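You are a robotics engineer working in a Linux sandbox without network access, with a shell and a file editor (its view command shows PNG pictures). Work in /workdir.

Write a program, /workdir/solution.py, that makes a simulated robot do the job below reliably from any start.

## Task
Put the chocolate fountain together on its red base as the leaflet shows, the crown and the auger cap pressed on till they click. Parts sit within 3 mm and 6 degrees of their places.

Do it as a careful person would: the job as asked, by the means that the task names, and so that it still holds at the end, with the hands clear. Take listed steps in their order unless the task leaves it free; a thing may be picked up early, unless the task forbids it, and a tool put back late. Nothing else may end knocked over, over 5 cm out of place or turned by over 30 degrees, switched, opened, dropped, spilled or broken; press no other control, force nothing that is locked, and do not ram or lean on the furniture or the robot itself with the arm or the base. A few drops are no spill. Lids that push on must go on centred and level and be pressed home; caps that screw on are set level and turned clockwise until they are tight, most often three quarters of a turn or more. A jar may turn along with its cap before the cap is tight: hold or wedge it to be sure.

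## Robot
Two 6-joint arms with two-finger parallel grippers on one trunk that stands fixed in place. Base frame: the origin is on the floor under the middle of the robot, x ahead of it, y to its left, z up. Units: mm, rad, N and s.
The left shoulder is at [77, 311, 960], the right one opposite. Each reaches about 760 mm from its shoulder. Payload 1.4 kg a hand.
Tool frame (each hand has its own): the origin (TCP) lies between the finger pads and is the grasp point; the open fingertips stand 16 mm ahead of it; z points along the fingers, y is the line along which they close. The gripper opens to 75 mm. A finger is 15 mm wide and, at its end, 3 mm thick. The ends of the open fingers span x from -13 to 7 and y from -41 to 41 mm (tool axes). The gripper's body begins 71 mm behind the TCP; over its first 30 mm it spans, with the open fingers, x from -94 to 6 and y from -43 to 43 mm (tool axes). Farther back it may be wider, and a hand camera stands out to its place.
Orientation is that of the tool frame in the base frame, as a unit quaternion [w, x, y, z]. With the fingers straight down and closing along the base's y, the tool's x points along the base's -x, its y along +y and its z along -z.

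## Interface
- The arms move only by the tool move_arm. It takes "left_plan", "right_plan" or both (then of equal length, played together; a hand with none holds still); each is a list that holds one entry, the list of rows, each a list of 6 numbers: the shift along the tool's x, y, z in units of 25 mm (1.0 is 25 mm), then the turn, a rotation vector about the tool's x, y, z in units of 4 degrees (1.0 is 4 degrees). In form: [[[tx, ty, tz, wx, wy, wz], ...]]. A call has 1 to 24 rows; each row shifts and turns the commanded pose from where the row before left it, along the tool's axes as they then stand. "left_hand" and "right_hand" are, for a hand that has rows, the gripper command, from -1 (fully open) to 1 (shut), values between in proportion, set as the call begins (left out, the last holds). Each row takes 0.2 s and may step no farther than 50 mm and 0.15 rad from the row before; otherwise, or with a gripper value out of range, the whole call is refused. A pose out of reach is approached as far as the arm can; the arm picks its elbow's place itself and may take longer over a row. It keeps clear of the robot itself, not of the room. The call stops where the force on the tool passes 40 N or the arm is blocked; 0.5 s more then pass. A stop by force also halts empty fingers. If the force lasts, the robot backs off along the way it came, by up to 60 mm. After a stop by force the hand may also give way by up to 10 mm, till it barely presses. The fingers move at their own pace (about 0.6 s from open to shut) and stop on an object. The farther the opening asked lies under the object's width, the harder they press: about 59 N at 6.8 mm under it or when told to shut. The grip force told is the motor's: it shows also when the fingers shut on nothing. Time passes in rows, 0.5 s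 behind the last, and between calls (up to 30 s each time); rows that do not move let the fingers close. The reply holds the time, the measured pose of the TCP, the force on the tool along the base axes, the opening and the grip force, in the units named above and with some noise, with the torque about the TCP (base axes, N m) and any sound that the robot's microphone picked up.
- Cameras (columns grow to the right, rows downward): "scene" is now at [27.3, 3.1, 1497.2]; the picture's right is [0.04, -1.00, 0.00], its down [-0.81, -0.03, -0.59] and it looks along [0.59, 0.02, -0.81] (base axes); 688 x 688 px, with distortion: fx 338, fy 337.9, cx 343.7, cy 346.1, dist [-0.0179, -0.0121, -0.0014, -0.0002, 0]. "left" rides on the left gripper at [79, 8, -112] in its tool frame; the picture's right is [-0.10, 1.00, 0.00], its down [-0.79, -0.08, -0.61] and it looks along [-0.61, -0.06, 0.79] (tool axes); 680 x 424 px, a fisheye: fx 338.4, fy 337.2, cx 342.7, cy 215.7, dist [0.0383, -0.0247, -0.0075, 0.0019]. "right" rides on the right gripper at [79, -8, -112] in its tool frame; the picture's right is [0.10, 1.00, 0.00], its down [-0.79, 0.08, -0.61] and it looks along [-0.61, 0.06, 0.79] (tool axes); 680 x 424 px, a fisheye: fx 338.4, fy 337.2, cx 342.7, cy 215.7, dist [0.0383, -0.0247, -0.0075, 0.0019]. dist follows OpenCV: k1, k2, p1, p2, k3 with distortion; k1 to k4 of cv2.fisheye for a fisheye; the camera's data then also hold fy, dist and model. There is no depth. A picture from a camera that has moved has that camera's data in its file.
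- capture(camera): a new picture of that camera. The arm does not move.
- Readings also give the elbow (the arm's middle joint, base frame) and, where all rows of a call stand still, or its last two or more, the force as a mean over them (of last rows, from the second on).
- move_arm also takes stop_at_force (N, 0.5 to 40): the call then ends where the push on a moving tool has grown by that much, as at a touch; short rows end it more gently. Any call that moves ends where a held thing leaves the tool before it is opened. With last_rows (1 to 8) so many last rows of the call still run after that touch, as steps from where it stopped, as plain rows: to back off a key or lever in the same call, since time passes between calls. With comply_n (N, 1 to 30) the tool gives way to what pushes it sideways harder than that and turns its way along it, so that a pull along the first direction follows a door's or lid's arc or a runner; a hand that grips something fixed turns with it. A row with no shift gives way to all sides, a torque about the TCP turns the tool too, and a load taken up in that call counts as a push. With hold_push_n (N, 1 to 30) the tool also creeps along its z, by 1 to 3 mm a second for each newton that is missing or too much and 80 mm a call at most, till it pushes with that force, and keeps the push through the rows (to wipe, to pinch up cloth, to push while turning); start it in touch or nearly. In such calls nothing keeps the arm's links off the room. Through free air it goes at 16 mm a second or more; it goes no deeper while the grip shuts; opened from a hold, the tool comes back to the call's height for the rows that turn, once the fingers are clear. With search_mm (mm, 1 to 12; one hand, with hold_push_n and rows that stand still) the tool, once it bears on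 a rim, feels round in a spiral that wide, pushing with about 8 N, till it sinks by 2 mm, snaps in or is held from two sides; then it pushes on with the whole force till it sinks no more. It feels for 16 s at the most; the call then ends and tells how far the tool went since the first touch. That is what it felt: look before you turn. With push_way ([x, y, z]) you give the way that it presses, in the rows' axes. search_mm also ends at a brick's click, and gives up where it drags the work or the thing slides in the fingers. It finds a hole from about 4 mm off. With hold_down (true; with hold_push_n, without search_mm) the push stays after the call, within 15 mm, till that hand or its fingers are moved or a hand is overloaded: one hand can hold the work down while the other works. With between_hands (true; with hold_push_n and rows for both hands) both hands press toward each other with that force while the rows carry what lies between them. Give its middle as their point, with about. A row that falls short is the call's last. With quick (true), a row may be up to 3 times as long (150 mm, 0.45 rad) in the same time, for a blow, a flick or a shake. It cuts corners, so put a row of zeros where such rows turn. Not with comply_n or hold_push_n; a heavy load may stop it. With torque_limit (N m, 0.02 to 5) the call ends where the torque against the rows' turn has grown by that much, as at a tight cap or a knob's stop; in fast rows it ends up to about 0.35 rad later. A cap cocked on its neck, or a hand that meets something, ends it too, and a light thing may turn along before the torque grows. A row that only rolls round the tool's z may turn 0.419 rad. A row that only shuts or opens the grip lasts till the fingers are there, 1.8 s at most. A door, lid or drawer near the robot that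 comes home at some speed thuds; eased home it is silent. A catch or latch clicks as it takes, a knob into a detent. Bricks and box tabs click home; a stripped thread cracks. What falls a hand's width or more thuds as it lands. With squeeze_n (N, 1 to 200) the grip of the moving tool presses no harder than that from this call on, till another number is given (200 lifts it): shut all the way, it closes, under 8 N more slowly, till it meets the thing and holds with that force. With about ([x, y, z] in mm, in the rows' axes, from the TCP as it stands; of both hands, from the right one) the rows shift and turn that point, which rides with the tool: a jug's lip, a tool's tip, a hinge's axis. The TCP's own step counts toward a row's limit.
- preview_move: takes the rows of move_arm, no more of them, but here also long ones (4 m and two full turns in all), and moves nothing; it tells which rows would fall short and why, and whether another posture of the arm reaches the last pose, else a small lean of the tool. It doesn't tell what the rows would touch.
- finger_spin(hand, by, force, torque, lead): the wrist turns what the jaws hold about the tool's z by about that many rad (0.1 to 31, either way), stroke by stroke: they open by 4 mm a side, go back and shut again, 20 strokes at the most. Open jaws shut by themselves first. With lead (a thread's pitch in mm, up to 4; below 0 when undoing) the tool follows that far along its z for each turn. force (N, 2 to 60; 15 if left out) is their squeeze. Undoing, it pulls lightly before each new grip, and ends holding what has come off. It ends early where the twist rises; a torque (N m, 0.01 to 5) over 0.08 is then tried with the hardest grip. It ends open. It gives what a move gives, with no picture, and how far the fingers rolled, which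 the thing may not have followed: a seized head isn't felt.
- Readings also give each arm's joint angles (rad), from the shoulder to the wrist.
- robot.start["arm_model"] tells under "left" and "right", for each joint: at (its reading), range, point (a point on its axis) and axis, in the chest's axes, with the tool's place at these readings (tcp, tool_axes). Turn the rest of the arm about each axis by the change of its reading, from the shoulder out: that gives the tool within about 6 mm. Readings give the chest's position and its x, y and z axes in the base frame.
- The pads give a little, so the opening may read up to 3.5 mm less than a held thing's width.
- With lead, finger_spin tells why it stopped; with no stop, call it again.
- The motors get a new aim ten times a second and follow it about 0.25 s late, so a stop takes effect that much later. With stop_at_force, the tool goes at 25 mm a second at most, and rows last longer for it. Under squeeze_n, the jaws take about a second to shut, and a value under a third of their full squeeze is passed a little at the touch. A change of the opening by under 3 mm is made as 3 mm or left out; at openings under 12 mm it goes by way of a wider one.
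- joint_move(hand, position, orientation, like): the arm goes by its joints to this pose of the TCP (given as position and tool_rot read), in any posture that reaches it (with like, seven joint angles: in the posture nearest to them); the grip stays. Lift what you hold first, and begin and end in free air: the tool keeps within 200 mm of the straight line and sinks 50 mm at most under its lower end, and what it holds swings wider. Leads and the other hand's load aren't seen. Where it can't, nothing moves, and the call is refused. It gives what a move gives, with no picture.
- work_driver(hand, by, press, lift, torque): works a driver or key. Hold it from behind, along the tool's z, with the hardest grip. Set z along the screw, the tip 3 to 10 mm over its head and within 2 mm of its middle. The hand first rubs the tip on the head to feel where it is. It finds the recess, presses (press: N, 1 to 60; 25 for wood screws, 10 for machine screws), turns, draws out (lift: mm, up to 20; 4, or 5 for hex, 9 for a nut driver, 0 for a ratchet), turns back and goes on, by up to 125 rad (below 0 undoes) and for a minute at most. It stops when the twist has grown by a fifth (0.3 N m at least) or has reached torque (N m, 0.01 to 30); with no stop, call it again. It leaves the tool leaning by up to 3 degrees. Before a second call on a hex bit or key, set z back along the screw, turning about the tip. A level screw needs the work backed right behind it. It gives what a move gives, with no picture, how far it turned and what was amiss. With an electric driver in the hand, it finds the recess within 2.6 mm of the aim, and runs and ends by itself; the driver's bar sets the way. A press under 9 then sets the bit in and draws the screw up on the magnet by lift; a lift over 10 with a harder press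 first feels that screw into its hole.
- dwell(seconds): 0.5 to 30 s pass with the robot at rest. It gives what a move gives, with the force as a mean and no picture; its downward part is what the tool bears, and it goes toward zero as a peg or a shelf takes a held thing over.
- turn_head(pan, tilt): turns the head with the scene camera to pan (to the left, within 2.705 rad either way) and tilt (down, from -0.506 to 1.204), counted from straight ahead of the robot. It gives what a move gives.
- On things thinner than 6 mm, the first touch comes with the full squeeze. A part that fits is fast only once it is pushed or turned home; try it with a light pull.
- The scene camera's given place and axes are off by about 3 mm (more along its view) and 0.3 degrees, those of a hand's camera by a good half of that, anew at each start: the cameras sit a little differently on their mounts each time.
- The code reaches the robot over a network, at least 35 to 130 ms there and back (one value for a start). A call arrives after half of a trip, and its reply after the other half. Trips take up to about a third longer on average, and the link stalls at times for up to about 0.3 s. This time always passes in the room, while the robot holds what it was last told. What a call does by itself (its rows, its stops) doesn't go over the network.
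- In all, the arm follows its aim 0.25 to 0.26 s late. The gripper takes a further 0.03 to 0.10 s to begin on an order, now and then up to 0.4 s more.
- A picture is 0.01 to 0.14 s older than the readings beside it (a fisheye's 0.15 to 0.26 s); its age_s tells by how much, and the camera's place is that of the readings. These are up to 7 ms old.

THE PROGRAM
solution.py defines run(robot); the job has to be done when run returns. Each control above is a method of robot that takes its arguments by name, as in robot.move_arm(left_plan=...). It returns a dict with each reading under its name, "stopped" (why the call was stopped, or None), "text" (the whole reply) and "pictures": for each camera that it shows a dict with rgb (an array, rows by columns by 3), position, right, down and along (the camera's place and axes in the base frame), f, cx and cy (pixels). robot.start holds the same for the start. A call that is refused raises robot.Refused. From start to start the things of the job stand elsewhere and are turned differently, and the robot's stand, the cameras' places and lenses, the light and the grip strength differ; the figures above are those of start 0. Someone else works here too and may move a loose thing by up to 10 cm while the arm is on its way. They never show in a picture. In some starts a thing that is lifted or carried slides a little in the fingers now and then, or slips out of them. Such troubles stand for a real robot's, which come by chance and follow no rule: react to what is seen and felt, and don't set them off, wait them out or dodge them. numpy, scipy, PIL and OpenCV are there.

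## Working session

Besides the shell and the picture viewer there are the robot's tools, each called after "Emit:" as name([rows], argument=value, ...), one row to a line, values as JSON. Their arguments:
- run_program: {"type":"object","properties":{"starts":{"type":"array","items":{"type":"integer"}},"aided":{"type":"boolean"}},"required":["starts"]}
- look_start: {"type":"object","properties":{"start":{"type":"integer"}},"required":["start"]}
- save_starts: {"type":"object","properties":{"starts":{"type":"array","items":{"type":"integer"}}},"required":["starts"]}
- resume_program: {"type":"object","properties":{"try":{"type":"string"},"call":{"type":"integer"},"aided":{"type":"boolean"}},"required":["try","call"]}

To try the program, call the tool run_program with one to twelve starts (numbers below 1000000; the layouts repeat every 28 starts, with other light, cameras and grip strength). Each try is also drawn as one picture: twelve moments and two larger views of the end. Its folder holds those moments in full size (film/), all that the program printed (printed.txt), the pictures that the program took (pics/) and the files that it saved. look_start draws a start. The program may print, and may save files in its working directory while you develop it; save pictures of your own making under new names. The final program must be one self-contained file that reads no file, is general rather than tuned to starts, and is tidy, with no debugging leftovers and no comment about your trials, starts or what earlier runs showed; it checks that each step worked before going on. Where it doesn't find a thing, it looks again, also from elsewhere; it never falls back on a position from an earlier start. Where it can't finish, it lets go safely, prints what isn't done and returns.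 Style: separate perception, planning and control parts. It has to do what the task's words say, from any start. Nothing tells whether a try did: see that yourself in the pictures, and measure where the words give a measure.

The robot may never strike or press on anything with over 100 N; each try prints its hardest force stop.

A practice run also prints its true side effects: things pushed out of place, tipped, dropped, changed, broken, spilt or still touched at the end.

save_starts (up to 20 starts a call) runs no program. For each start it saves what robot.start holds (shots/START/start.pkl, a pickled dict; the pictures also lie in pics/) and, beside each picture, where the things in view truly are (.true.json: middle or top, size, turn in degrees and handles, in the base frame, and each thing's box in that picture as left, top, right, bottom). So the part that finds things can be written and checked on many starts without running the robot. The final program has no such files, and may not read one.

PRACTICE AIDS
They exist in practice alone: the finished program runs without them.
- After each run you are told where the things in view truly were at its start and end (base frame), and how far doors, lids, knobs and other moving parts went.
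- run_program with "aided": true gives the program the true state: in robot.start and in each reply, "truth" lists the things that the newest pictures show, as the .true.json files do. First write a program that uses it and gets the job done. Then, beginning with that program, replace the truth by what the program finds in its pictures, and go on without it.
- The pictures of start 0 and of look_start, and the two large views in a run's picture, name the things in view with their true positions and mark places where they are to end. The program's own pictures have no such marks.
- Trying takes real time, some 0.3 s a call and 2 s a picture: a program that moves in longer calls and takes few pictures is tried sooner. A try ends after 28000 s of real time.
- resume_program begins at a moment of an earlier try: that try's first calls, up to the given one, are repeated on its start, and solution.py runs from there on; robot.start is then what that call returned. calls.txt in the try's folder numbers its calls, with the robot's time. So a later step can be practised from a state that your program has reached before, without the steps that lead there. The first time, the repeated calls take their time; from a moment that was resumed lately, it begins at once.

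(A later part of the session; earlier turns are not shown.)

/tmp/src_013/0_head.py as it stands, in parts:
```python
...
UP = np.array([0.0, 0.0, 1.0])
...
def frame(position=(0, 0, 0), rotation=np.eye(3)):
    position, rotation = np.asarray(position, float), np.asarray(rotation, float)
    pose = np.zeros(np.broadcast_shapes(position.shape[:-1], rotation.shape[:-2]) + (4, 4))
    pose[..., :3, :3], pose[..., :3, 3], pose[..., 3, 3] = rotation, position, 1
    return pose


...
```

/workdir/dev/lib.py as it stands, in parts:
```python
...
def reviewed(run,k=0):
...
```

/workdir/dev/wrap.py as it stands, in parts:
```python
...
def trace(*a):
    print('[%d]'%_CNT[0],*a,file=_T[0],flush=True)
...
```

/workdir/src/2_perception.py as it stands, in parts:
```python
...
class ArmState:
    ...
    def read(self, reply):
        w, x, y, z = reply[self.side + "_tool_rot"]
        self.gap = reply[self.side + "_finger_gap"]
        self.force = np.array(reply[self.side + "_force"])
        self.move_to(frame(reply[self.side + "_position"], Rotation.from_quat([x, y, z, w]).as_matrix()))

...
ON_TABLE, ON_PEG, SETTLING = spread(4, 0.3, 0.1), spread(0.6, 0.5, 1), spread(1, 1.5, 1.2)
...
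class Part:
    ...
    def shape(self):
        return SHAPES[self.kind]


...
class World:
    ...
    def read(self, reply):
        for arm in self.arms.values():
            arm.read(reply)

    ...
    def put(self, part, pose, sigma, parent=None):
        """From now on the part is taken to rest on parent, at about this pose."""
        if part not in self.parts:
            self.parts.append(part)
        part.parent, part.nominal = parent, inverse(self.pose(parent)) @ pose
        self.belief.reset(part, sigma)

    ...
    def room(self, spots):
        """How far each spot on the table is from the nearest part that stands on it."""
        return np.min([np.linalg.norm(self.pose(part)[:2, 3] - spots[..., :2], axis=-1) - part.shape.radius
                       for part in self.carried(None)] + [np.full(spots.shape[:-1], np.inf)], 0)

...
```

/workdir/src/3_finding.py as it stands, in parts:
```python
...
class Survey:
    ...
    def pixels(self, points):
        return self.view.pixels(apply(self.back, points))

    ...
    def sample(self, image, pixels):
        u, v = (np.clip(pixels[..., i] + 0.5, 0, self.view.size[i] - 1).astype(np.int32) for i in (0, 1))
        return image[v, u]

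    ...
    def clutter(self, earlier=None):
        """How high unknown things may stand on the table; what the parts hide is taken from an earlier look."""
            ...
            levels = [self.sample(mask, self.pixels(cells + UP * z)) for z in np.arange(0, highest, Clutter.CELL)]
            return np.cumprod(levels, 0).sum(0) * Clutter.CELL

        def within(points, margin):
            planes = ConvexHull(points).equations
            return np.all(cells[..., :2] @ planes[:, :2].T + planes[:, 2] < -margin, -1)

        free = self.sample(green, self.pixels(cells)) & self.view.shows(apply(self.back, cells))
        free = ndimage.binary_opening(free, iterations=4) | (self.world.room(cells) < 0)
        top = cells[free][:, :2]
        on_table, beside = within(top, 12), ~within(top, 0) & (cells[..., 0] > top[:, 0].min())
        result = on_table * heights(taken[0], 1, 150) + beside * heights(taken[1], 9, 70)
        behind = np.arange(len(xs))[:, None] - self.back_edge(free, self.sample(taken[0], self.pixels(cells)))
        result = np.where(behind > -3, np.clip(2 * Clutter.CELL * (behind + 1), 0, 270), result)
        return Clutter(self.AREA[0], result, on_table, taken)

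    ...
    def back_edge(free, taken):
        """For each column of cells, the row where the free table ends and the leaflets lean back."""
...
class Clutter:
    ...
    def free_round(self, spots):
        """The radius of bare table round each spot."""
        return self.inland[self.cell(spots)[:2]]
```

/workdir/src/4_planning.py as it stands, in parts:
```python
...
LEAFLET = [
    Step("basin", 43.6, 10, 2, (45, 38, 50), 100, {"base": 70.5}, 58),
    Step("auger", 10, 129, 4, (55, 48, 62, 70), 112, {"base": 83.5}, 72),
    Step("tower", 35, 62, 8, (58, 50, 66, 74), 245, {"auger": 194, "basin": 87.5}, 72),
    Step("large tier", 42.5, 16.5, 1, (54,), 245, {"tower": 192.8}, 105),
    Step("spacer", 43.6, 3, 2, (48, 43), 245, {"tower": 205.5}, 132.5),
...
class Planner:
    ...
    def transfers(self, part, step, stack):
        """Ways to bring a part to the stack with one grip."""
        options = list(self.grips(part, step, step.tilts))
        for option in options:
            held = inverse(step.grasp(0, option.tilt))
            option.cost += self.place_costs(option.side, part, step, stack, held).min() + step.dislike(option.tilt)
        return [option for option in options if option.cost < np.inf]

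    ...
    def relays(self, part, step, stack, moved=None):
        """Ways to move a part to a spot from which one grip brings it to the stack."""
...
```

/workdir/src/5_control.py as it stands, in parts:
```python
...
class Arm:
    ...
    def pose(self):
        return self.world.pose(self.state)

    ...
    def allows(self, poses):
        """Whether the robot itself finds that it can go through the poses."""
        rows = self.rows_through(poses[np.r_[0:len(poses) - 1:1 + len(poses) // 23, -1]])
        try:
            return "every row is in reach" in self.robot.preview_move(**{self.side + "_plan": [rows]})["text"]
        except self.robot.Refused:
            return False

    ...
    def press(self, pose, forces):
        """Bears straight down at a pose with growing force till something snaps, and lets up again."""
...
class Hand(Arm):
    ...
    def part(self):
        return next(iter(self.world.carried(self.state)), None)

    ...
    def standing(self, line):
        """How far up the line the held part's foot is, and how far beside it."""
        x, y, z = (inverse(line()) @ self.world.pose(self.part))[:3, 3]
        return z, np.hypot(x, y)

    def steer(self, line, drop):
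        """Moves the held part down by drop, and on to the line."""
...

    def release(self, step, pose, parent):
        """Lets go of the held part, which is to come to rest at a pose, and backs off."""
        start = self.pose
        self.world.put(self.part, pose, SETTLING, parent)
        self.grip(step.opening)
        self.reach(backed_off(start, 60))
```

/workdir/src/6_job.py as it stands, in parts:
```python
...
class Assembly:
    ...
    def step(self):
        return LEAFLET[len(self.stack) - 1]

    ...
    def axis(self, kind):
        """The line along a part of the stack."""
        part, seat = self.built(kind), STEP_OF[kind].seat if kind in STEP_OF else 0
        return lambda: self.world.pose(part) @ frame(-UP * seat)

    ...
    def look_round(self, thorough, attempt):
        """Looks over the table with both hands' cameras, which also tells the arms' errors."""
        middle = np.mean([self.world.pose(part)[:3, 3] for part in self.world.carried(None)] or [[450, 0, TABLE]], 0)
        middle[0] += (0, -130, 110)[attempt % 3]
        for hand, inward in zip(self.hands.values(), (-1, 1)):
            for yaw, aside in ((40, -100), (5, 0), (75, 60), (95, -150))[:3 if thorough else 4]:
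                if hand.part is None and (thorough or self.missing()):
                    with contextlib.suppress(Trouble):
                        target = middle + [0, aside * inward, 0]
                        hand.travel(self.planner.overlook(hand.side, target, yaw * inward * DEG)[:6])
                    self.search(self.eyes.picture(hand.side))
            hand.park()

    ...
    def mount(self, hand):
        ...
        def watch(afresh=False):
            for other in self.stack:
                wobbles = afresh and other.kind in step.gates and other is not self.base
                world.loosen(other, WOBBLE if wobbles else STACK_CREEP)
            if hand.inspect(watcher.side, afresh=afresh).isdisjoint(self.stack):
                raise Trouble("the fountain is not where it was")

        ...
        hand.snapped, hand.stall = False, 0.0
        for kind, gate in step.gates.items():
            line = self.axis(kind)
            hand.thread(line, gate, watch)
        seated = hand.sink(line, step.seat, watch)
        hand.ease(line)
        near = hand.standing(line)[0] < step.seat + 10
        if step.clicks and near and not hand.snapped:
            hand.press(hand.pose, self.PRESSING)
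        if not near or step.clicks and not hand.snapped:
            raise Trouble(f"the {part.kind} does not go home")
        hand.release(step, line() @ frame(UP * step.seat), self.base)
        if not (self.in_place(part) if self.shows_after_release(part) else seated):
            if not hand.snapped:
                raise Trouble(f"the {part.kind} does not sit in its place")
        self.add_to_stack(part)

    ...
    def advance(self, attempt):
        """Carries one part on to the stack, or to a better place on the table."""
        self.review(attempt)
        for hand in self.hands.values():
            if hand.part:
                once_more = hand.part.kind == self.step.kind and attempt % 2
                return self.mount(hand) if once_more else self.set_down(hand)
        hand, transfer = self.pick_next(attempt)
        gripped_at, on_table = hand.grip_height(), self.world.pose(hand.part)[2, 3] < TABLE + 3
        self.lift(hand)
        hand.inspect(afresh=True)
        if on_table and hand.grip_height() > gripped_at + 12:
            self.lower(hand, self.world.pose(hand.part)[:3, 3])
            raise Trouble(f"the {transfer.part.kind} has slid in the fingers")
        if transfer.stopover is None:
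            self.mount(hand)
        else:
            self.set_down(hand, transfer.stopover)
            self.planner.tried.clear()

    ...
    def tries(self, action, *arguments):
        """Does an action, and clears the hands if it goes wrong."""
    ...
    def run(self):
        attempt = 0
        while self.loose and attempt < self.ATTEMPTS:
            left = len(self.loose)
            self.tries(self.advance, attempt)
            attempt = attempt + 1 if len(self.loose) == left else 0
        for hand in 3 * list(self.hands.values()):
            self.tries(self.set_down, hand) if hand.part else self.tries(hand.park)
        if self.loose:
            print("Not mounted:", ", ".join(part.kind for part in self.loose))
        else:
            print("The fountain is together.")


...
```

View /workdir/dev/a.png

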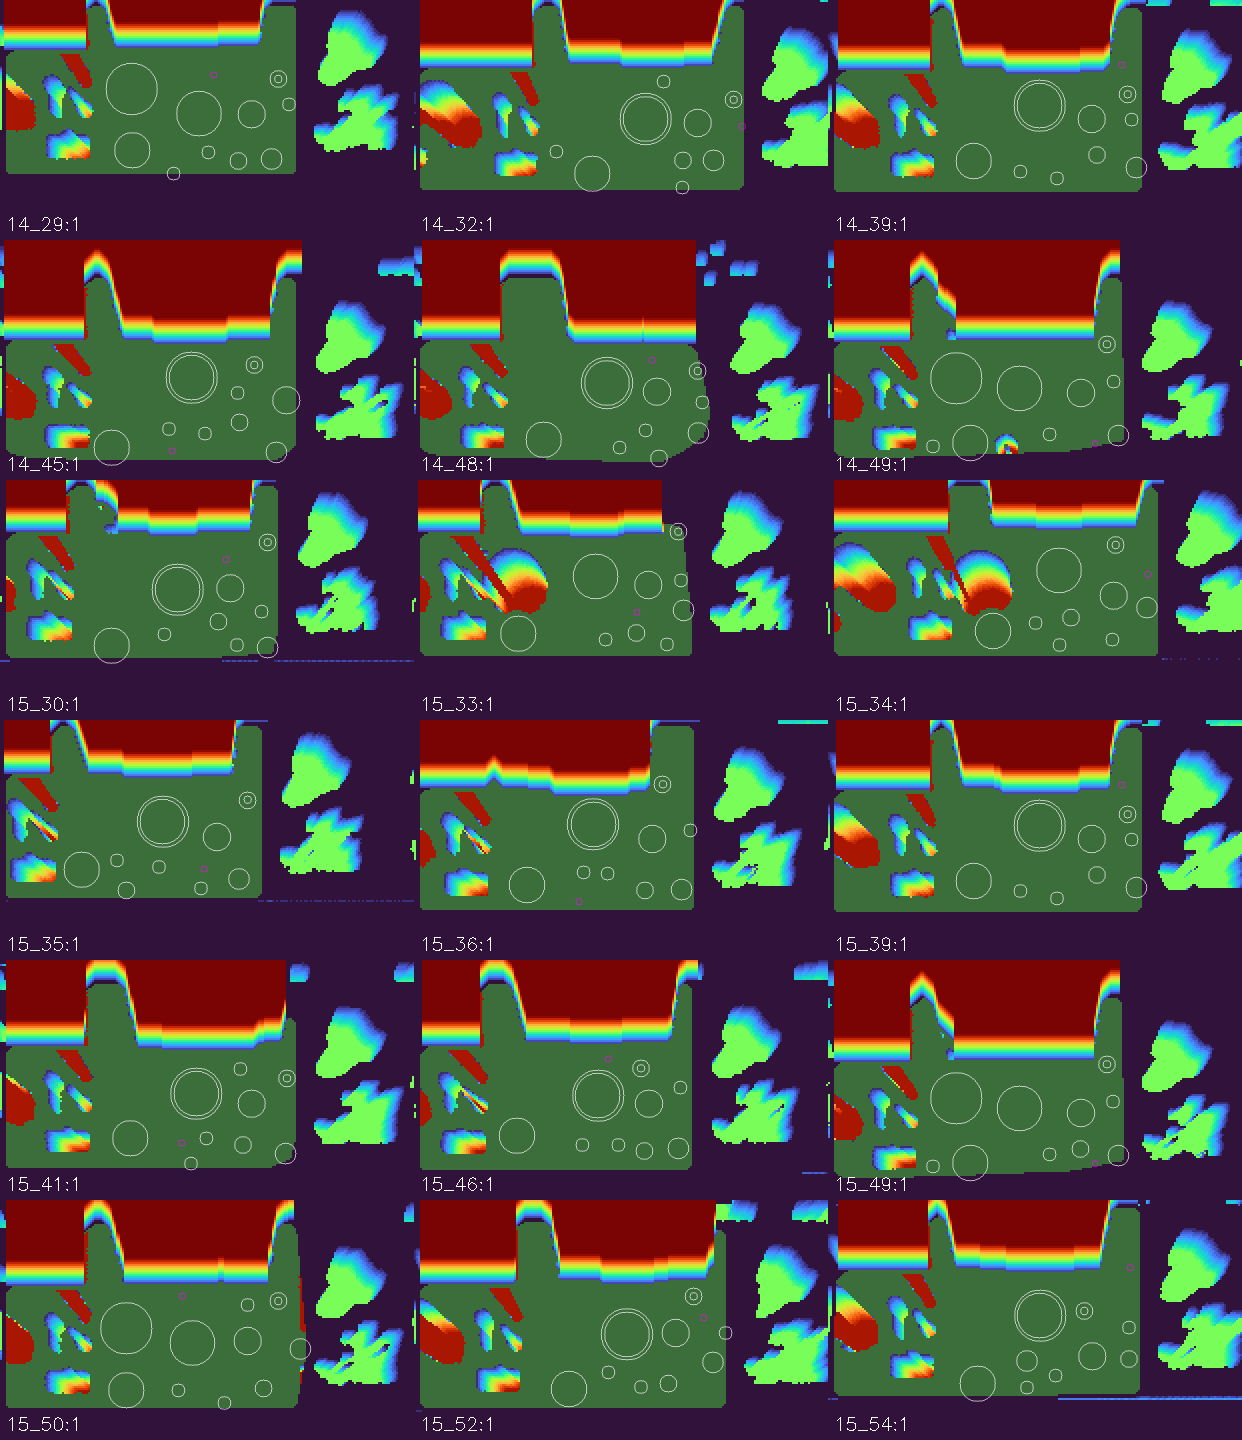

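```bash
cd /workdir; python3 - <<'E'
p='src/3_finding.py'; s=open(p).read()
s=s.replace("free = ndimage.binary_opening(free, iterations=4) | (self.world.room(cells) < 0)","free = ndimage.binary_opening(free, iterations=4)")
s=s.replace("""        behind = np.arange(len(xs))[:, None] - self.back_edge(free, self.sample(taken[0], self.pixels(cells)))
""","""        edge = self.back_edge(free | (self.world.room(cells) < 0), self.sample(taken[0], self.pixels(cells)))
        behind = np.arange(len(xs))[:, None] - edge
""")
open(p,'w').write(s)
E
cd dev; export OMP_NUM_THREADS=1 OPENBLAS_NUM_THREADS=1; python3 t_plan.py 015_start46:0,015_start50:0,015_start30:0,015_start33:0,015_start34:0,015_start35:0,015_start36:0 > /tmp/o1 & python3 t_plan.py 015_start39:0,015_start41:0,015_start52:0,015_start54:0,014_start29:0,014_start45:0,014_start48:0,014_start32:0; wait; cat /tmp/o1
```

```text
015_start39:0 [530. -15.] 10s cap:r48 2.5
015_start41:0 [448.  32.] 12s spa:r43 1.5 | spa:r43 3.1 | sma:r45 2.3
015_start52:0 [445. -19.] 12s sma:r45 1.9
015_start54:0 [501. -15.] 11s 
014_start29:0 [507.  23.] 19s RELAY cap [622. -21.]->[ 592. -136.] r48 5.1
014_start45:0 [434.  45.] 31s spa:r43 1.6 | spa:r48 1.7 | RELAY small tier [ 210. -210.]->[ 376. -184.] r-30 5.0 | cap:r48 4.8
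014_start48:0 [418.  41.] 38s spa:r48 3.4 | RELAY small tier [ 269. -233.]->[304. 176.] r20 3.8 | RELAY crown [ 192. -115.]->[ 352. -112.] r-30 5.1
014_start32:0 [491. -75.] 11s tow:r58 3.3 | spa:r48 2.7
015_start46:0 [441.  69.] 21s RELAY cap [550.  36.]->[328. 200.] l36 7.3 | sma:r50 3.0
015_start50:0 [419.  42.] 11s lar:r54 1.9 | spa:l48 1.9 | cro:r45 2.0 | cap:l48 2.5
015_start30:0 [519.  88.] 12s 
015_start33:0 [559.  74.] 13s 
015_start34:0 [578. -73.] 11s 
015_start35:0 [543. 132.] 19s tow:r66 1.9 | lar:l54 2.7 | spa:l43 1.5 | med:r54 1.6 | spa:l48 3.7 | sma:r54 1.6 | RELAY cap [401.   6.]->[376. 152.] r48 4.5 | cap:l48 2.3
015_start36:0 [534.  82.] 13s 
```

```bash
cd /workdir/runs; for d in 015_*; do echo -n "$d "; grep STACK $d/trace.txt | sed -n '2p;3p;10p' | sed 's/.*STACK base [^|]*//; s/ t=.*//' | awk -F'|' '{printf "%s%s |", (NR==3?$(NF-1):""),$NF}'; echo; done; sed -n '/MOUNT cap/,$p' 015_start33/trace.txt | cut -c1-120;  grep -B14 -A3 "NOT SEEN" 015_start34/trace.txt | cut -c1-120
```

```text
015_start30  aug 0.1,-0.0,72.6 0.1 | tow 0.9,-0.7,72.5 0.1 | cro 0.4,-0.7,197.2 0.4  cap -0.0,0.0,219.3 0.5 |
015_start33  aug 0.0,-0.7,72.7 2.4 | tow 1.6,0.0,72.6 0.3 | cro 1.0,0.3,197.2 0.8  cap 3.8,-0.2,219.1 0.9 |
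015_start34  aug 0.0,-0.2,72.8 2.6 | tow 1.3,-0.2,73.3 0.0 | cro 1.4,0.5,196.9 0.5  cap 0.5,0.1,219.0 0.8 |
015_start35  aug 0.4,-0.5,73.5 2.1 | tow 0.9,-0.7,72.3 0.0 | cro 0.8,-1.5,196.6 0.5  cap 1.1,-0.6,218.8 0.3 |
015_start36  aug 0.6,-0.1,73.4 0.2 | tow 0.4,-0.4,72.4 0.1 | cro 0.7,0.4,196.9 0.6  cap 0.0,0.0,218.7 0.4 |
015_start39  aug 0.3,0.0,73.2 0.2 | tow 1.2,-0.2,73.5 0.1 | cro 0.3,-0.3,197.1 0.6  cap -0.3,-0.7,219.1 0.5 |
015_start41  aug 0.6,-0.6,73.1 0.3 | tow 0.5,-0.2,73.6 0.1 | cro -0.4,-0.7,197.3 0.4  cap 1.0,1.1,219.5 0.9 |
015_start46  aug -0.2,-0.5,72.7 2.4 | tow 0.8,-0.9,72.5 0.1 |
015_start49  aug 0.4,-0.3,73.2 2.6 | tow 0.1,0.1,72.8 0.2 | cro 0.8,0.3,196.9 0.4  cap 1.5,1.2,220.0 0.4 |
015_start50 
015_start52  aug 0.2,0.2,73.7 0.4 | tow 0.9,0.5,73.0 0.2 | cro 0.3,0.5,197.2 0.4  cap 1.8,1.9,219.6 0.4 |
015_start54  aug 0.1,-0.7,73.7 0.1 | tow 1.6,-0.6,72.1 0.4 | cro 1.5,-0.2,196.8 0.3  cap 0.1,-0.6,219.1 0.4 |
[573] MOUNT cap
[575]  travel left 555,77,1007 yaw -47 tilt 47
[577]  travel right 469,-38,1023 yaw 54 tilt 41
[579]    see le cap:100 aug:74
[579]    see ri !aug:41 !cap:54
[579]   held 12.4,-0.5,19.3,47.0 gap 20.6 at 559.5,72.8,985.6
[580]   steer 15.7 h=241.3 off -0.6,0.6 ln -0.2,-0.1 stall 0.0 lead 0.7,-0.3,-2.0 F 0,0,1
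[581]   steer 3.4 h=234.4 off 0.5,0.5 ln 0.1,-0.2 stall 0.0 lead 0.5,-0.2,1.4 F -2,0,-1
[582]   steer -2.8 h=238.2 off 1.7,-0.1 ln -0.1,-0.1 stall 1.0 lead -1.0,-0.4,0.6 F -1,0,0
[584]    see le cap:100 aug:86
[584]    see ri aug:62 !cap:52
[584]   held 12.3,-0.5,19.4,46.7 gap 20.6 at 565.0,76.1,968.3
[585]   steer 4.0 h=230.1 off -0.4,0.9 ln 0.5,-0.1 stall 0.0 lead -0.6,-0.6,4.0 F 2,-0,0
[586]   steer 0.5 h=229.9 off 0.4,0.6 ln 0.3,0.0 stall 0.3 lead -0.7,-0.8,3.7 F 1,0,1
[587]   steer 0.5 h=229.9 off 0.9,0.9 ln 0.1,0.0 stall 0.7 lead -0.9,-0.5,3.3 F 1,-0,1
[588]   steer 0.5 h=229.8 off 1.2,0.8 ln -0.0,0.1 stall 1.2 lead -1.7,-0.7,2.8 F 4,0,0
[589]   steer 0.5 h=229.8 off 0.4,0.3 ln -0.1,0.3 stall 1.6 lead -1.9,-1.0,2.5 F 1,-1,1
[590]   steer 4.3 h=229.7 off 1.5,-0.2 ln -0.7,0.4 stall 5.8 lead -3.1,-0.7,-1.6 F 2,-0,1
[591]   steer 0.5 h=226.3 off -0.7,0.9 ln -0.2,0.2 stall 0.0 lead -2.2,-1.4,1.3 F -5,2,-2
[591]  threaded
[592]   steer 5.6 h=222.8 off -1.8,-0.3 ln -0.2,0.2 stall 0.0 lead -0.2,-1.0,-0.8 F 1,-0,2
[593]   steer 4.0 h=219.8 off -0.9,-0.7 ln -0.0,0.1 stall 0.0 lead 0.5,-0.7,-1.6 F -0,-0,0
[594]   steer 4.0 h=218.8 off 1.3,-1.7 ln -0.5,0.4 stall 3.1 lead -0.8,0.4,-4.8 F 0,-0,1
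[595]   steer 4.0 h=218.7 off 3.1,-2.5 ln -1.2,0.6 stall 6.9 lead -3.6,2.9,-8.6 F -0,0,2
[595]  sunk True
[596]   steer -4.9 h=219.0 off -1.6,0.2 ln -0.1,-0.1 stall 2.3 lead -1.5,2.8,-3.8 F -1,1,-0
[597]   push 3 part 561.8,75.6,949.7 ln 1.1,0.4 lead -11.3,7.6,-23.1 F 1.0,-0.4,2.6
[598]   push 6 part 562.7,75.1,949.3 ln 0.5,0.7 lead -22.0,13.3,-41.5 F 1.3,-1.0,6.7
[599]   push 9 part 562.3,74.6,949.3 ln 0.3,0.9 lead -33.3,18.7,-58.6 F 0.7,-0.6,9.8
[600]    !! move_arm None ['heard: snap']
[600]   push 12 part 561.4,74.4,948.3 ln 0.9,0.8 lead -44.0,25.9,-73.3 F 1.2,-1.0,11.2
[601]   push 0.0 part 563.0,74.4,948.9 ln 0.7,0.8 lead -3.3,4.7,-3.2 F -2.0,0.4,-1.8
[602]  grip left 38.0 gap 37.7 at 556.9,81.5,968.7 lead -3.4,4.7,-3.1
[605]    see le cap:91
[605]    see ri cap:89
[605] NOT SEEN SEATED True
[605] STACK base 559.1,74.2,729.9 | sml 1.8,-0.2,168.9 0.6 | cro 1.0,0.3,197.2 0.8 | cap 3.8,-0.2,219.1 0.9 t=862
[607]  travel left 322,454,1011 yaw -10 tilt 23
[609]  travel right 325,-448,1009 yaw 10 tilt 22
[358]   steer 4.0 h=196.4 off -0.7,-0.3 ln -0.1,0.2 stall 0.0 lead -2.8,1.0,-4.4 F -1,0,-0
[359]   steer 2.1 h=195.0 off 0.3,0.0 ln -0.2,0.2 stall 0.0 lead -3.3,1.2,-5.0 F -1,-1,-0
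[360]   steer 6.2 h=188.6 off -0.1,0.6 ln -0.1,0.2 stall 0.0 lead -3.3,0.2,-4.8 F 0,0,-1
[360]  threaded
[361]   steer 25.0 h=164.3 off 0.1,0.6 ln -0.1,0.2 stall 0.0 lead -4.0,0.0,-5.5 F 1,1,0
[362]   steer 21.6 h=142.0 off 0.1,0.6 ln -0.0,0.2 stall 0.0 lead -4.6,-0.3,-4.8 F 0,1,-1
[363]   steer 4.0 h=137.7 off -1.0,0.2 ln -0.0,0.2 stall 0.0 lead -4.0,0.1,-4.5 F -1,-1,-0
[364]   steer 4.0 h=136.5 off 0.6,0.7 ln -0.4,0.1 stall 2.8 lead -4.4,-0.7,-7.2 F 1,-0,0
[365]   steer 4.0 h=136.3 off 1.1,0.9 ln -0.5,0.0 stall 6.6 lead -5.5,-1.7,-11.0 F -1,-1,3
[365]  sunk True
[366]   steer -4.6 h=136.1 off 0.6,0.6 ln -0.6,0.0 stall 1.8 lead -6.1,-1.8,-6.6 F 2,1,0
[367]  grip right 56.5 gap 56.8 at 574.5,-74.6,898.5 lead -6.2,-1.8,-6.6
[370]    see le med:90 tow:89
[370]    see ri med:81 tow:72
[370] NOT SEEN SEATED True
[370] TROUBLE in mount : the medium tier does not sit in its place
[370] WITHDRAW left 75.0
[370] WITHDRAW right 56.8
```

```bash
cd /workdir/dev; cat > t_off.py <<'E'
import sys,glob,re,numpy as np
for d in sorted(glob.glob('/workdir/runs/%s*'%sys.argv[1])):
    out=[]
    for l in open(d+'/trace.txt'):
        if 'STACK' in l:
            k,p,a=l.split('|')[-1].split()[:3]; p=np.array(p.split(','),float); out.append('%s %4.1f,%4.1f'%(k[:2],p[0],p[1])+('*' if np.hypot(*p[:2])>2 else ' '))
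    print(d[-2:],' '.join(out))
E
python3 t_off.py 015; sed -n '/\[370\] TROUBLE/,/STACK/p' ../runs/015_start34/trace.txt | grep -v "  see" | cut -c1-110 | tail -32; sed -n '/MOUNT basin/,/STACK/p' ../runs/015_start33/trace.txt | tail -12 | cut -c1-110;  sed -n '/MOUNT tower/,/STACK/p' ../runs/015_start33/trace.txt | tail -12 | cut -c1-110
```

```text
30 bs  0.4,-0.7  au  0.1,-0.0  to  0.9,-0.7  la  1.7, 0.5  sp  1.4, 0.4  me  1.6,-0.2  sp  1.5,-0.7  sm  1.4,-0.9  cr  0.2,-0.7  ca -0.0, 0.0 
33 bs  0.7,-0.3  au  0.0,-0.7  to  1.6, 0.0  la  2.6, 0.3* sp  2.1,-0.9* me  2.1, 0.4* sp  1.7,-0.3  sm  2.0,-0.4* cr  0.9, 0.4  ca  3.8,-0.2*
34 bs  0.8,-0.1  au  0.0,-0.2  to  1.3,-0.2  la  2.3, 0.3* sp  2.1, 0.9* me  1.9, 0.4  sp  2.1, 0.6* sm  1.6, 0.3  cr  1.3, 0.2  ca  0.5, 0.1 
35 bs  0.9,-0.8  au  0.4,-0.5  to  0.9,-0.7  la  1.5,-1.3  sp  1.6,-1.6* me  1.6,-1.6* sp  1.3,-2.0* sm  1.0,-1.7  cr  0.7,-1.5  ca  1.1,-0.6 
36 bs  0.4,-0.0  au  0.6,-0.1  to  0.4,-0.4  la  0.9, 0.9  sp  1.1, 1.2  me  1.3, 0.2  sp  1.5, 0.7  sm  0.4, 0.4  cr  0.6, 0.6  ca  0.0, 0.0 
39 bs  0.3,-0.4  au  0.3, 0.0  to  1.2,-0.2  la  1.7, 0.5  sp  1.7,-0.6  me  1.6,-0.8  sp  1.1, 0.0  sm  0.4,-0.0  cr  0.2,-0.4  ca -0.3,-0.7 
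41 bs -0.5,-0.6  au  0.6,-0.6  to  0.5,-0.2  la  0.6, 0.5  sp  0.8, 1.0  me  0.9, 0.9  sp  0.8, 0.7  sm  0.2,-0.2  cr -0.3,-0.2  ca  1.0, 1.1 
46 bs  0.4,-0.8  au -0.2,-0.5  to  0.8,-0.9  la  1.7, 0.5  sp  1.4, 0.6  me  1.5, 0.7  sp  0.7, 0.2  sm  1.7,-0.3  cr  0.4, 0.3 
49 bs  0.2,-0.1  au  0.4,-0.3  to  0.1, 0.1  la  0.4, 0.3  sp  1.4, 0.1  me  0.9, 0.2  sp  1.4, 0.2  sm  1.5, 0.0  cr  1.1, 0.1  ca  1.5, 1.2 
50 
52 bs  0.6,-0.1  au  0.2, 0.2  to  0.9, 0.5  la  2.0, 1.0* sp  1.7,-0.3  me  1.6, 1.3* sp  0.8, 0.1  sm  0.9, 0.1  cr  0.8, 0.5  ca  1.8, 1.9*
54 bs  0.5,-0.6  au  0.1,-0.7  to  1.6,-0.6  la  2.8, 0.4* sp  2.7, 0.0* me  2.4,-0.5* sp  2.2,-0.5* sm  2.2,-0.1* cr  1.3,-0.2  ca  0.1,-0.6 
[375] PICK medium tier 581,-71,867 left tilt 54 yaw -36 cost 0.7 
[377]  travel left 546,-42,931 yaw -36 tilt 53
[396]  grip left 0 gap 41.8 at 575.5,-67.5,897.7 lead 1.1,-1.9,7.5
[397]   steer -25.0 h=151.7 off -2.6,3.5 ln 1.1,-0.7 stall 0.0 lead 2.8,-4.3,18.2 F -1,0,-1
[398]   steer -25.0 h=177.3 off -0.1,0.4 ln 0.1,-0.0 stall 0.6 lead 2.0,-4.2,17.7 F 1,0,-2
[399]   steer -25.0 h=201.9 off -1.7,0.3 ln 0.3,-0.2 stall 0.2 lead 2.9,-3.8,18.1 F 0,-0,-1
[400]   steer -25.0 h=237.3 off 0.3,-1.7 ln -0.6,0.5 stall 10.6 lead 2.1,-2.5,7.5 F -0,-0,-1
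[401]   steer -11.4 h=248.2 off -1.8,-0.2 ln -0.1,0.0 stall 10.1 lead 2.8,-3.0,8.4 F -2,2,-2
[402]   held 20.5,0.3,23.6,54.4 gap 41.8 at 578.1,-73.1,978.1
[402] MOUNT medium tier
[404]  travel left 572,-69,1009 yaw -48 tilt 54
[406]  travel right 488,-181,970 yaw 53 tilt 42
[408]   held 20.5,0.3,23.5,54.4 gap 41.8 at 577.2,-73.8,979.0
[409]   steer 25.0 h=215.3 off -1.8,-0.1 ln 1.1,-1.1 stall 0.0 lead 1.2,0.8,7.2 F 2,-2,-1
[410]   steer 13.1 h=203.5 off 1.0,0.8 ln -0.4,0.1 stall 0.0 lead 0.3,0.0,5.7 F 2,-2,-0
[412]   held 20.7,0.3,23.3,54.4 gap 41.8 at 580.6,-70.6,934.2
[413]   steer 4.0 h=201.4 off 1.4,0.1 ln -0.8,0.3 stall 2.2 lead -0.3,0.5,3.4 F 2,-2,-1
[414]   steer 4.0 h=199.0 off 0.4,1.1 ln -0.5,0.1 stall 0.0 lead -0.3,-0.1,1.9 F -0,1,-2
[415]   steer 4.0 h=196.3 off 0.3,0.9 ln -0.5,0.2 stall 0.0 lead -0.2,-0.5,0.5 F -2,1,-2
[416]   steer 2.0 h=195.5 off -0.1,0.5 ln -0.5,0.2 stall 1.2 lead -0.1,-0.9,-0.7 F -2,2,-0
[417]   steer 6.7 h=191.1 off 0.4,-0.7 ln -0.6,0.3 stall 0.0 lead -0.4,-0.2,-2.6 F 0,0,0
[418]   steer 2.3 h=186.6 off -0.7,-0.3 ln -0.1,0.2 stall 0.0 lead -0.4,-0.6,-0.4 F 4,-2,-0
[418]  threaded
[419]   steer 25.0 h=164.8 off -0.1,0.3 ln -0.0,0.0 stall 0.0 lead 0.0,-0.1,-3.7 F -1,1,0
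[420]   steer 22.0 h=142.9 off 0.7,0.2 ln -0.0,0.0 stall 0.0 lead -1.3,-0.6,-3.9 F 1,0,-1
[421]   steer 4.5 h=138.4 off 0.4,0.6 ln -0.0,0.0 stall 0.0 lead -1.2,-0.4,-4.0 F 0,-0,-1
[422]   steer 4.0 h=137.0 off 1.1,-0.6 ln -0.3,0.3 stall 2.6 lead -2.1,0.2,-6.6 F 0,1,2
[423]   steer 4.0 h=137.0 off 2.2,-1.8 ln -0.8,0.8 stall 6.6 lead -4.1,1.7,-10.9 F 0,-0,2
[423]  sunk True
[424]   steer -4.6 h=136.5 off 0.8,-0.8 ln -0.5,0.4 stall 1.5 lead -4.4,2.4,-6.1 F -1,-0,-1
[425]  grip left 56.5 gap 56.8 at 574.7,-66.6,898.1 lead -4.5,2.5,-6.0
[428] STACK base 577.8,-72.5,729.8 | lar 1.7,0.3,106.4 0.1 | spa 2.1,0.9,133.8 0.5 | med 1.9,0.4,137.4 0.2 t=5
[72]   steer 0.5 h=70.6 off 0.1,-0.0 ln 0.0,-0.2 stall 0.0 lead -0.7,3.6,-2.3 F 0,-0,-0
[73]   steer 4.1 h=66.8 off 0.2,0.2 ln 0.0,-0.2 stall 0.0 lead -0.7,3.5,-2.5 F 1,-1,-2
[73]  threaded
[74]   steer 6.0 h=61.1 off -0.2,0.6 ln -0.2,-0.3 stall 0.0 lead -0.2,3.6,-2.8 F 0,-1,-2
[75]   steer 4.0 h=59.3 off 0.4,0.5 ln -0.3,-0.3 stall 2.2 lead -0.3,3.3,-5.0 F -2,1,-1
[76]   steer 4.0 h=59.0 off 0.3,0.3 ln -0.3,-0.2 stall 5.9 lead -0.4,3.3,-8.6 F -1,1,0
[76]  sunk True
[77]   steer -3.9 h=59.3 off 0.3,0.3 ln -0.3,-0.3 stall 2.3 lead -0.4,3.3,-5.0 F 0,-0,-0
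[78]  grip left 57.6 gap 57.1 at 564.5,73.3,818.8 lead -0.4,3.4,-5.0
[81]    see le bsn:71 bas:70
[81]    see ri bsn:65 bas:80
[81] STACK base 559.3,74.1,729.8 | bsn 0.7,-0.3,58.4 0.6 t=154
[197]   steer 2.1 h=84.0 off 1.0,0.1 ln -0.5,-0.3 stall 0.0 lead -5.5,1.5,-7.9 F 0,0,-1
[197]  threaded
[198]   steer 8.6 h=76.1 off 0.0,0.2 ln -0.6,-0.3 stall 0.0 lead -5.3,1.5,-8.4 F -1,1,0
[199]   steer 4.0 h=72.3 off 0.6,0.1 ln -0.6,-0.3 stall 0.0 lead -5.6,1.8,-8.5 F -0,0,-1
[200]   steer 4.0 h=72.1 off 1.3,-0.2 ln -0.7,-0.2 stall 3.8 lead -6.4,2.2,-12.3 F -1,1,2
[201]   steer 4.0 h=71.8 off 1.4,-0.6 ln -0.8,0.0 stall 7.5 lead -7.3,2.8,-15.8 F -1,1,1
[201]  sunk True
[202]   steer -5.5 h=72.1 off 1.4,-0.6 ln -0.8,0.0 stall 2.3 lead -8.0,3.2,-10.6 F 0,0,1
[203]  grip left 49.0 gap 48.7 at 561.0,73.4,879.5 lead -8.0,3.2,-10.6
[206]    see le bsn:89 tow:87 !aug:53
[206]    see ri bsn:78 tow:75 !aug:38
[206] STACK base 559.3,74.3,729.8 | bsn 0.5,-0.3,58.7 0.5 | aug 1.6,0.0,72.6 0.3 | tow 1.6,0.0,72.6 0.3 t=332
```

```bash
cd /workdir; python3 - <<'E'
p='src/5_control.py'; s=open(p).read()
s=s.replace('''    def release(self, step, pose, parent):''','''    def centre(self, line, watch):
        """Shifts the seated part on to the line, as far as its play allows."""
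        for _ in range(2):
            watch()
            if self.standing(line)[1] < 0.7:
                break
            for _ in range(3):
                self.steer(line, 0)
                if self.standing(line)[1] < 0.5:
                    break

    def release(self, step, pose, parent):''')
open(p,'w').write(s)
p='src/6_job.py'; s=open(p).read()
s=s.replace('''            hand.press(hand.pose, self.PRESSING)
''','''            with contextlib.suppress(Trouble):
                hand.press(hand.pose, self.PRESSING)
''')
s=s.replace('''        hand.release(step, line() @ frame(UP * step.seat), self.base)
''','''        with contextlib.suppress(Trouble):
            hand.centre(self.axis("base"), watch)
        hand.release(step, frame(world.pose(part)[:3, 3] - UP * (hand.standing(line)[0] - step.seat)), self.base)
''')
s=s.replace('''            self.tries(self.set_down, hand) if hand.part else self.tries(hand.park)
''','''            if hand.part:
                self.tries(self.set_down, hand)
            self.tries(hand.park)
''')
open(p,'w').write(s)
E
./build.sh dev; cd dev; cat > t_mc.py <<'E'
from lib import *
rng=np.random.default_rng(int(sys.argv[2])); tot=bad=0
for n in sys.argv[1].split(','):
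    W,P,v=reviewed(n,0); base=[p for p in W.parts if p.kind=='base'][0]; stack=[base]; foot=W.pose(base)[:3,3]; loose=[]; out=[]
    for st in LEAFLET: loose.append([p for p in W.parts if p.kind==st.kind and p not in loose][0])
    while loose:
        st=LEAFLET[len(stack)-1]; part=loose[0]; home=W.pose(part)
        if st.kind!='auger':
            for _ in range(4):
                for _ in range(200):
                    a=rng.uniform(0,7); spot=home[:3,3]+rng.uniform(50,100)*np.array([np.cos(a),np.sin(a),0])
                    W.put(part,frame([0,2000,730]),ON_TABLE)
                    if min(W.room(spot),P.clutter.free_round(spot),np.linalg.norm((spot-foot)[:2])-80)>part.shape.radius+5: break
                else: continue
                W.put(part,frame(spot),ON_TABLE); tot+=1
                ok=P.transfers(part,st,stack) or P.relays(part,st,stack)
                if not ok: bad+=1; out.append('%s%s'%(st.kind,(spot-foot)[:2].round()))
        W.put(part,frame(foot+UP*st.seat),ON_TABLE,base); stack.append(loose.pop(0))
    print(n[-2:],foot[:2].round(),*out,flush=True)
print(bad,tot)
E
export OMP_NUM_THREADS=1 OPENBLAS_NUM_THREADS=1; timeout 570 python3 t_mc.py 015_start46,015_start50,015_start30,015_start33,015_start34,015_start35,015_start36 1 > /tmp/o1 & timeout 570 python3 t_mc.py 015_start39,015_start41,015_start52,015_start54,014_start29,014_start45,014_start32 2; wait; cat /tmp/o1
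```

```text
2029 solution.py
39 [530. -15.] cap[ 181. -240.] cap[ 178. -231.]
41 [448.  32.]
52 [445. -19.]
54 [501. -15.]
29 [507.  23.]
45 [434.  45.]
32 [491. -75.]
2 245
46 [441.  69.] cap[145.  34.] cap[94. 29.]
50 [419.  42.]
30 [519.  88.] cap[ 98. -73.]
33 [559.  74.]
34 [578. -73.]
35 [543. 132.] cap[-154.  -32.]
36 [534.  82.]
4 251
```

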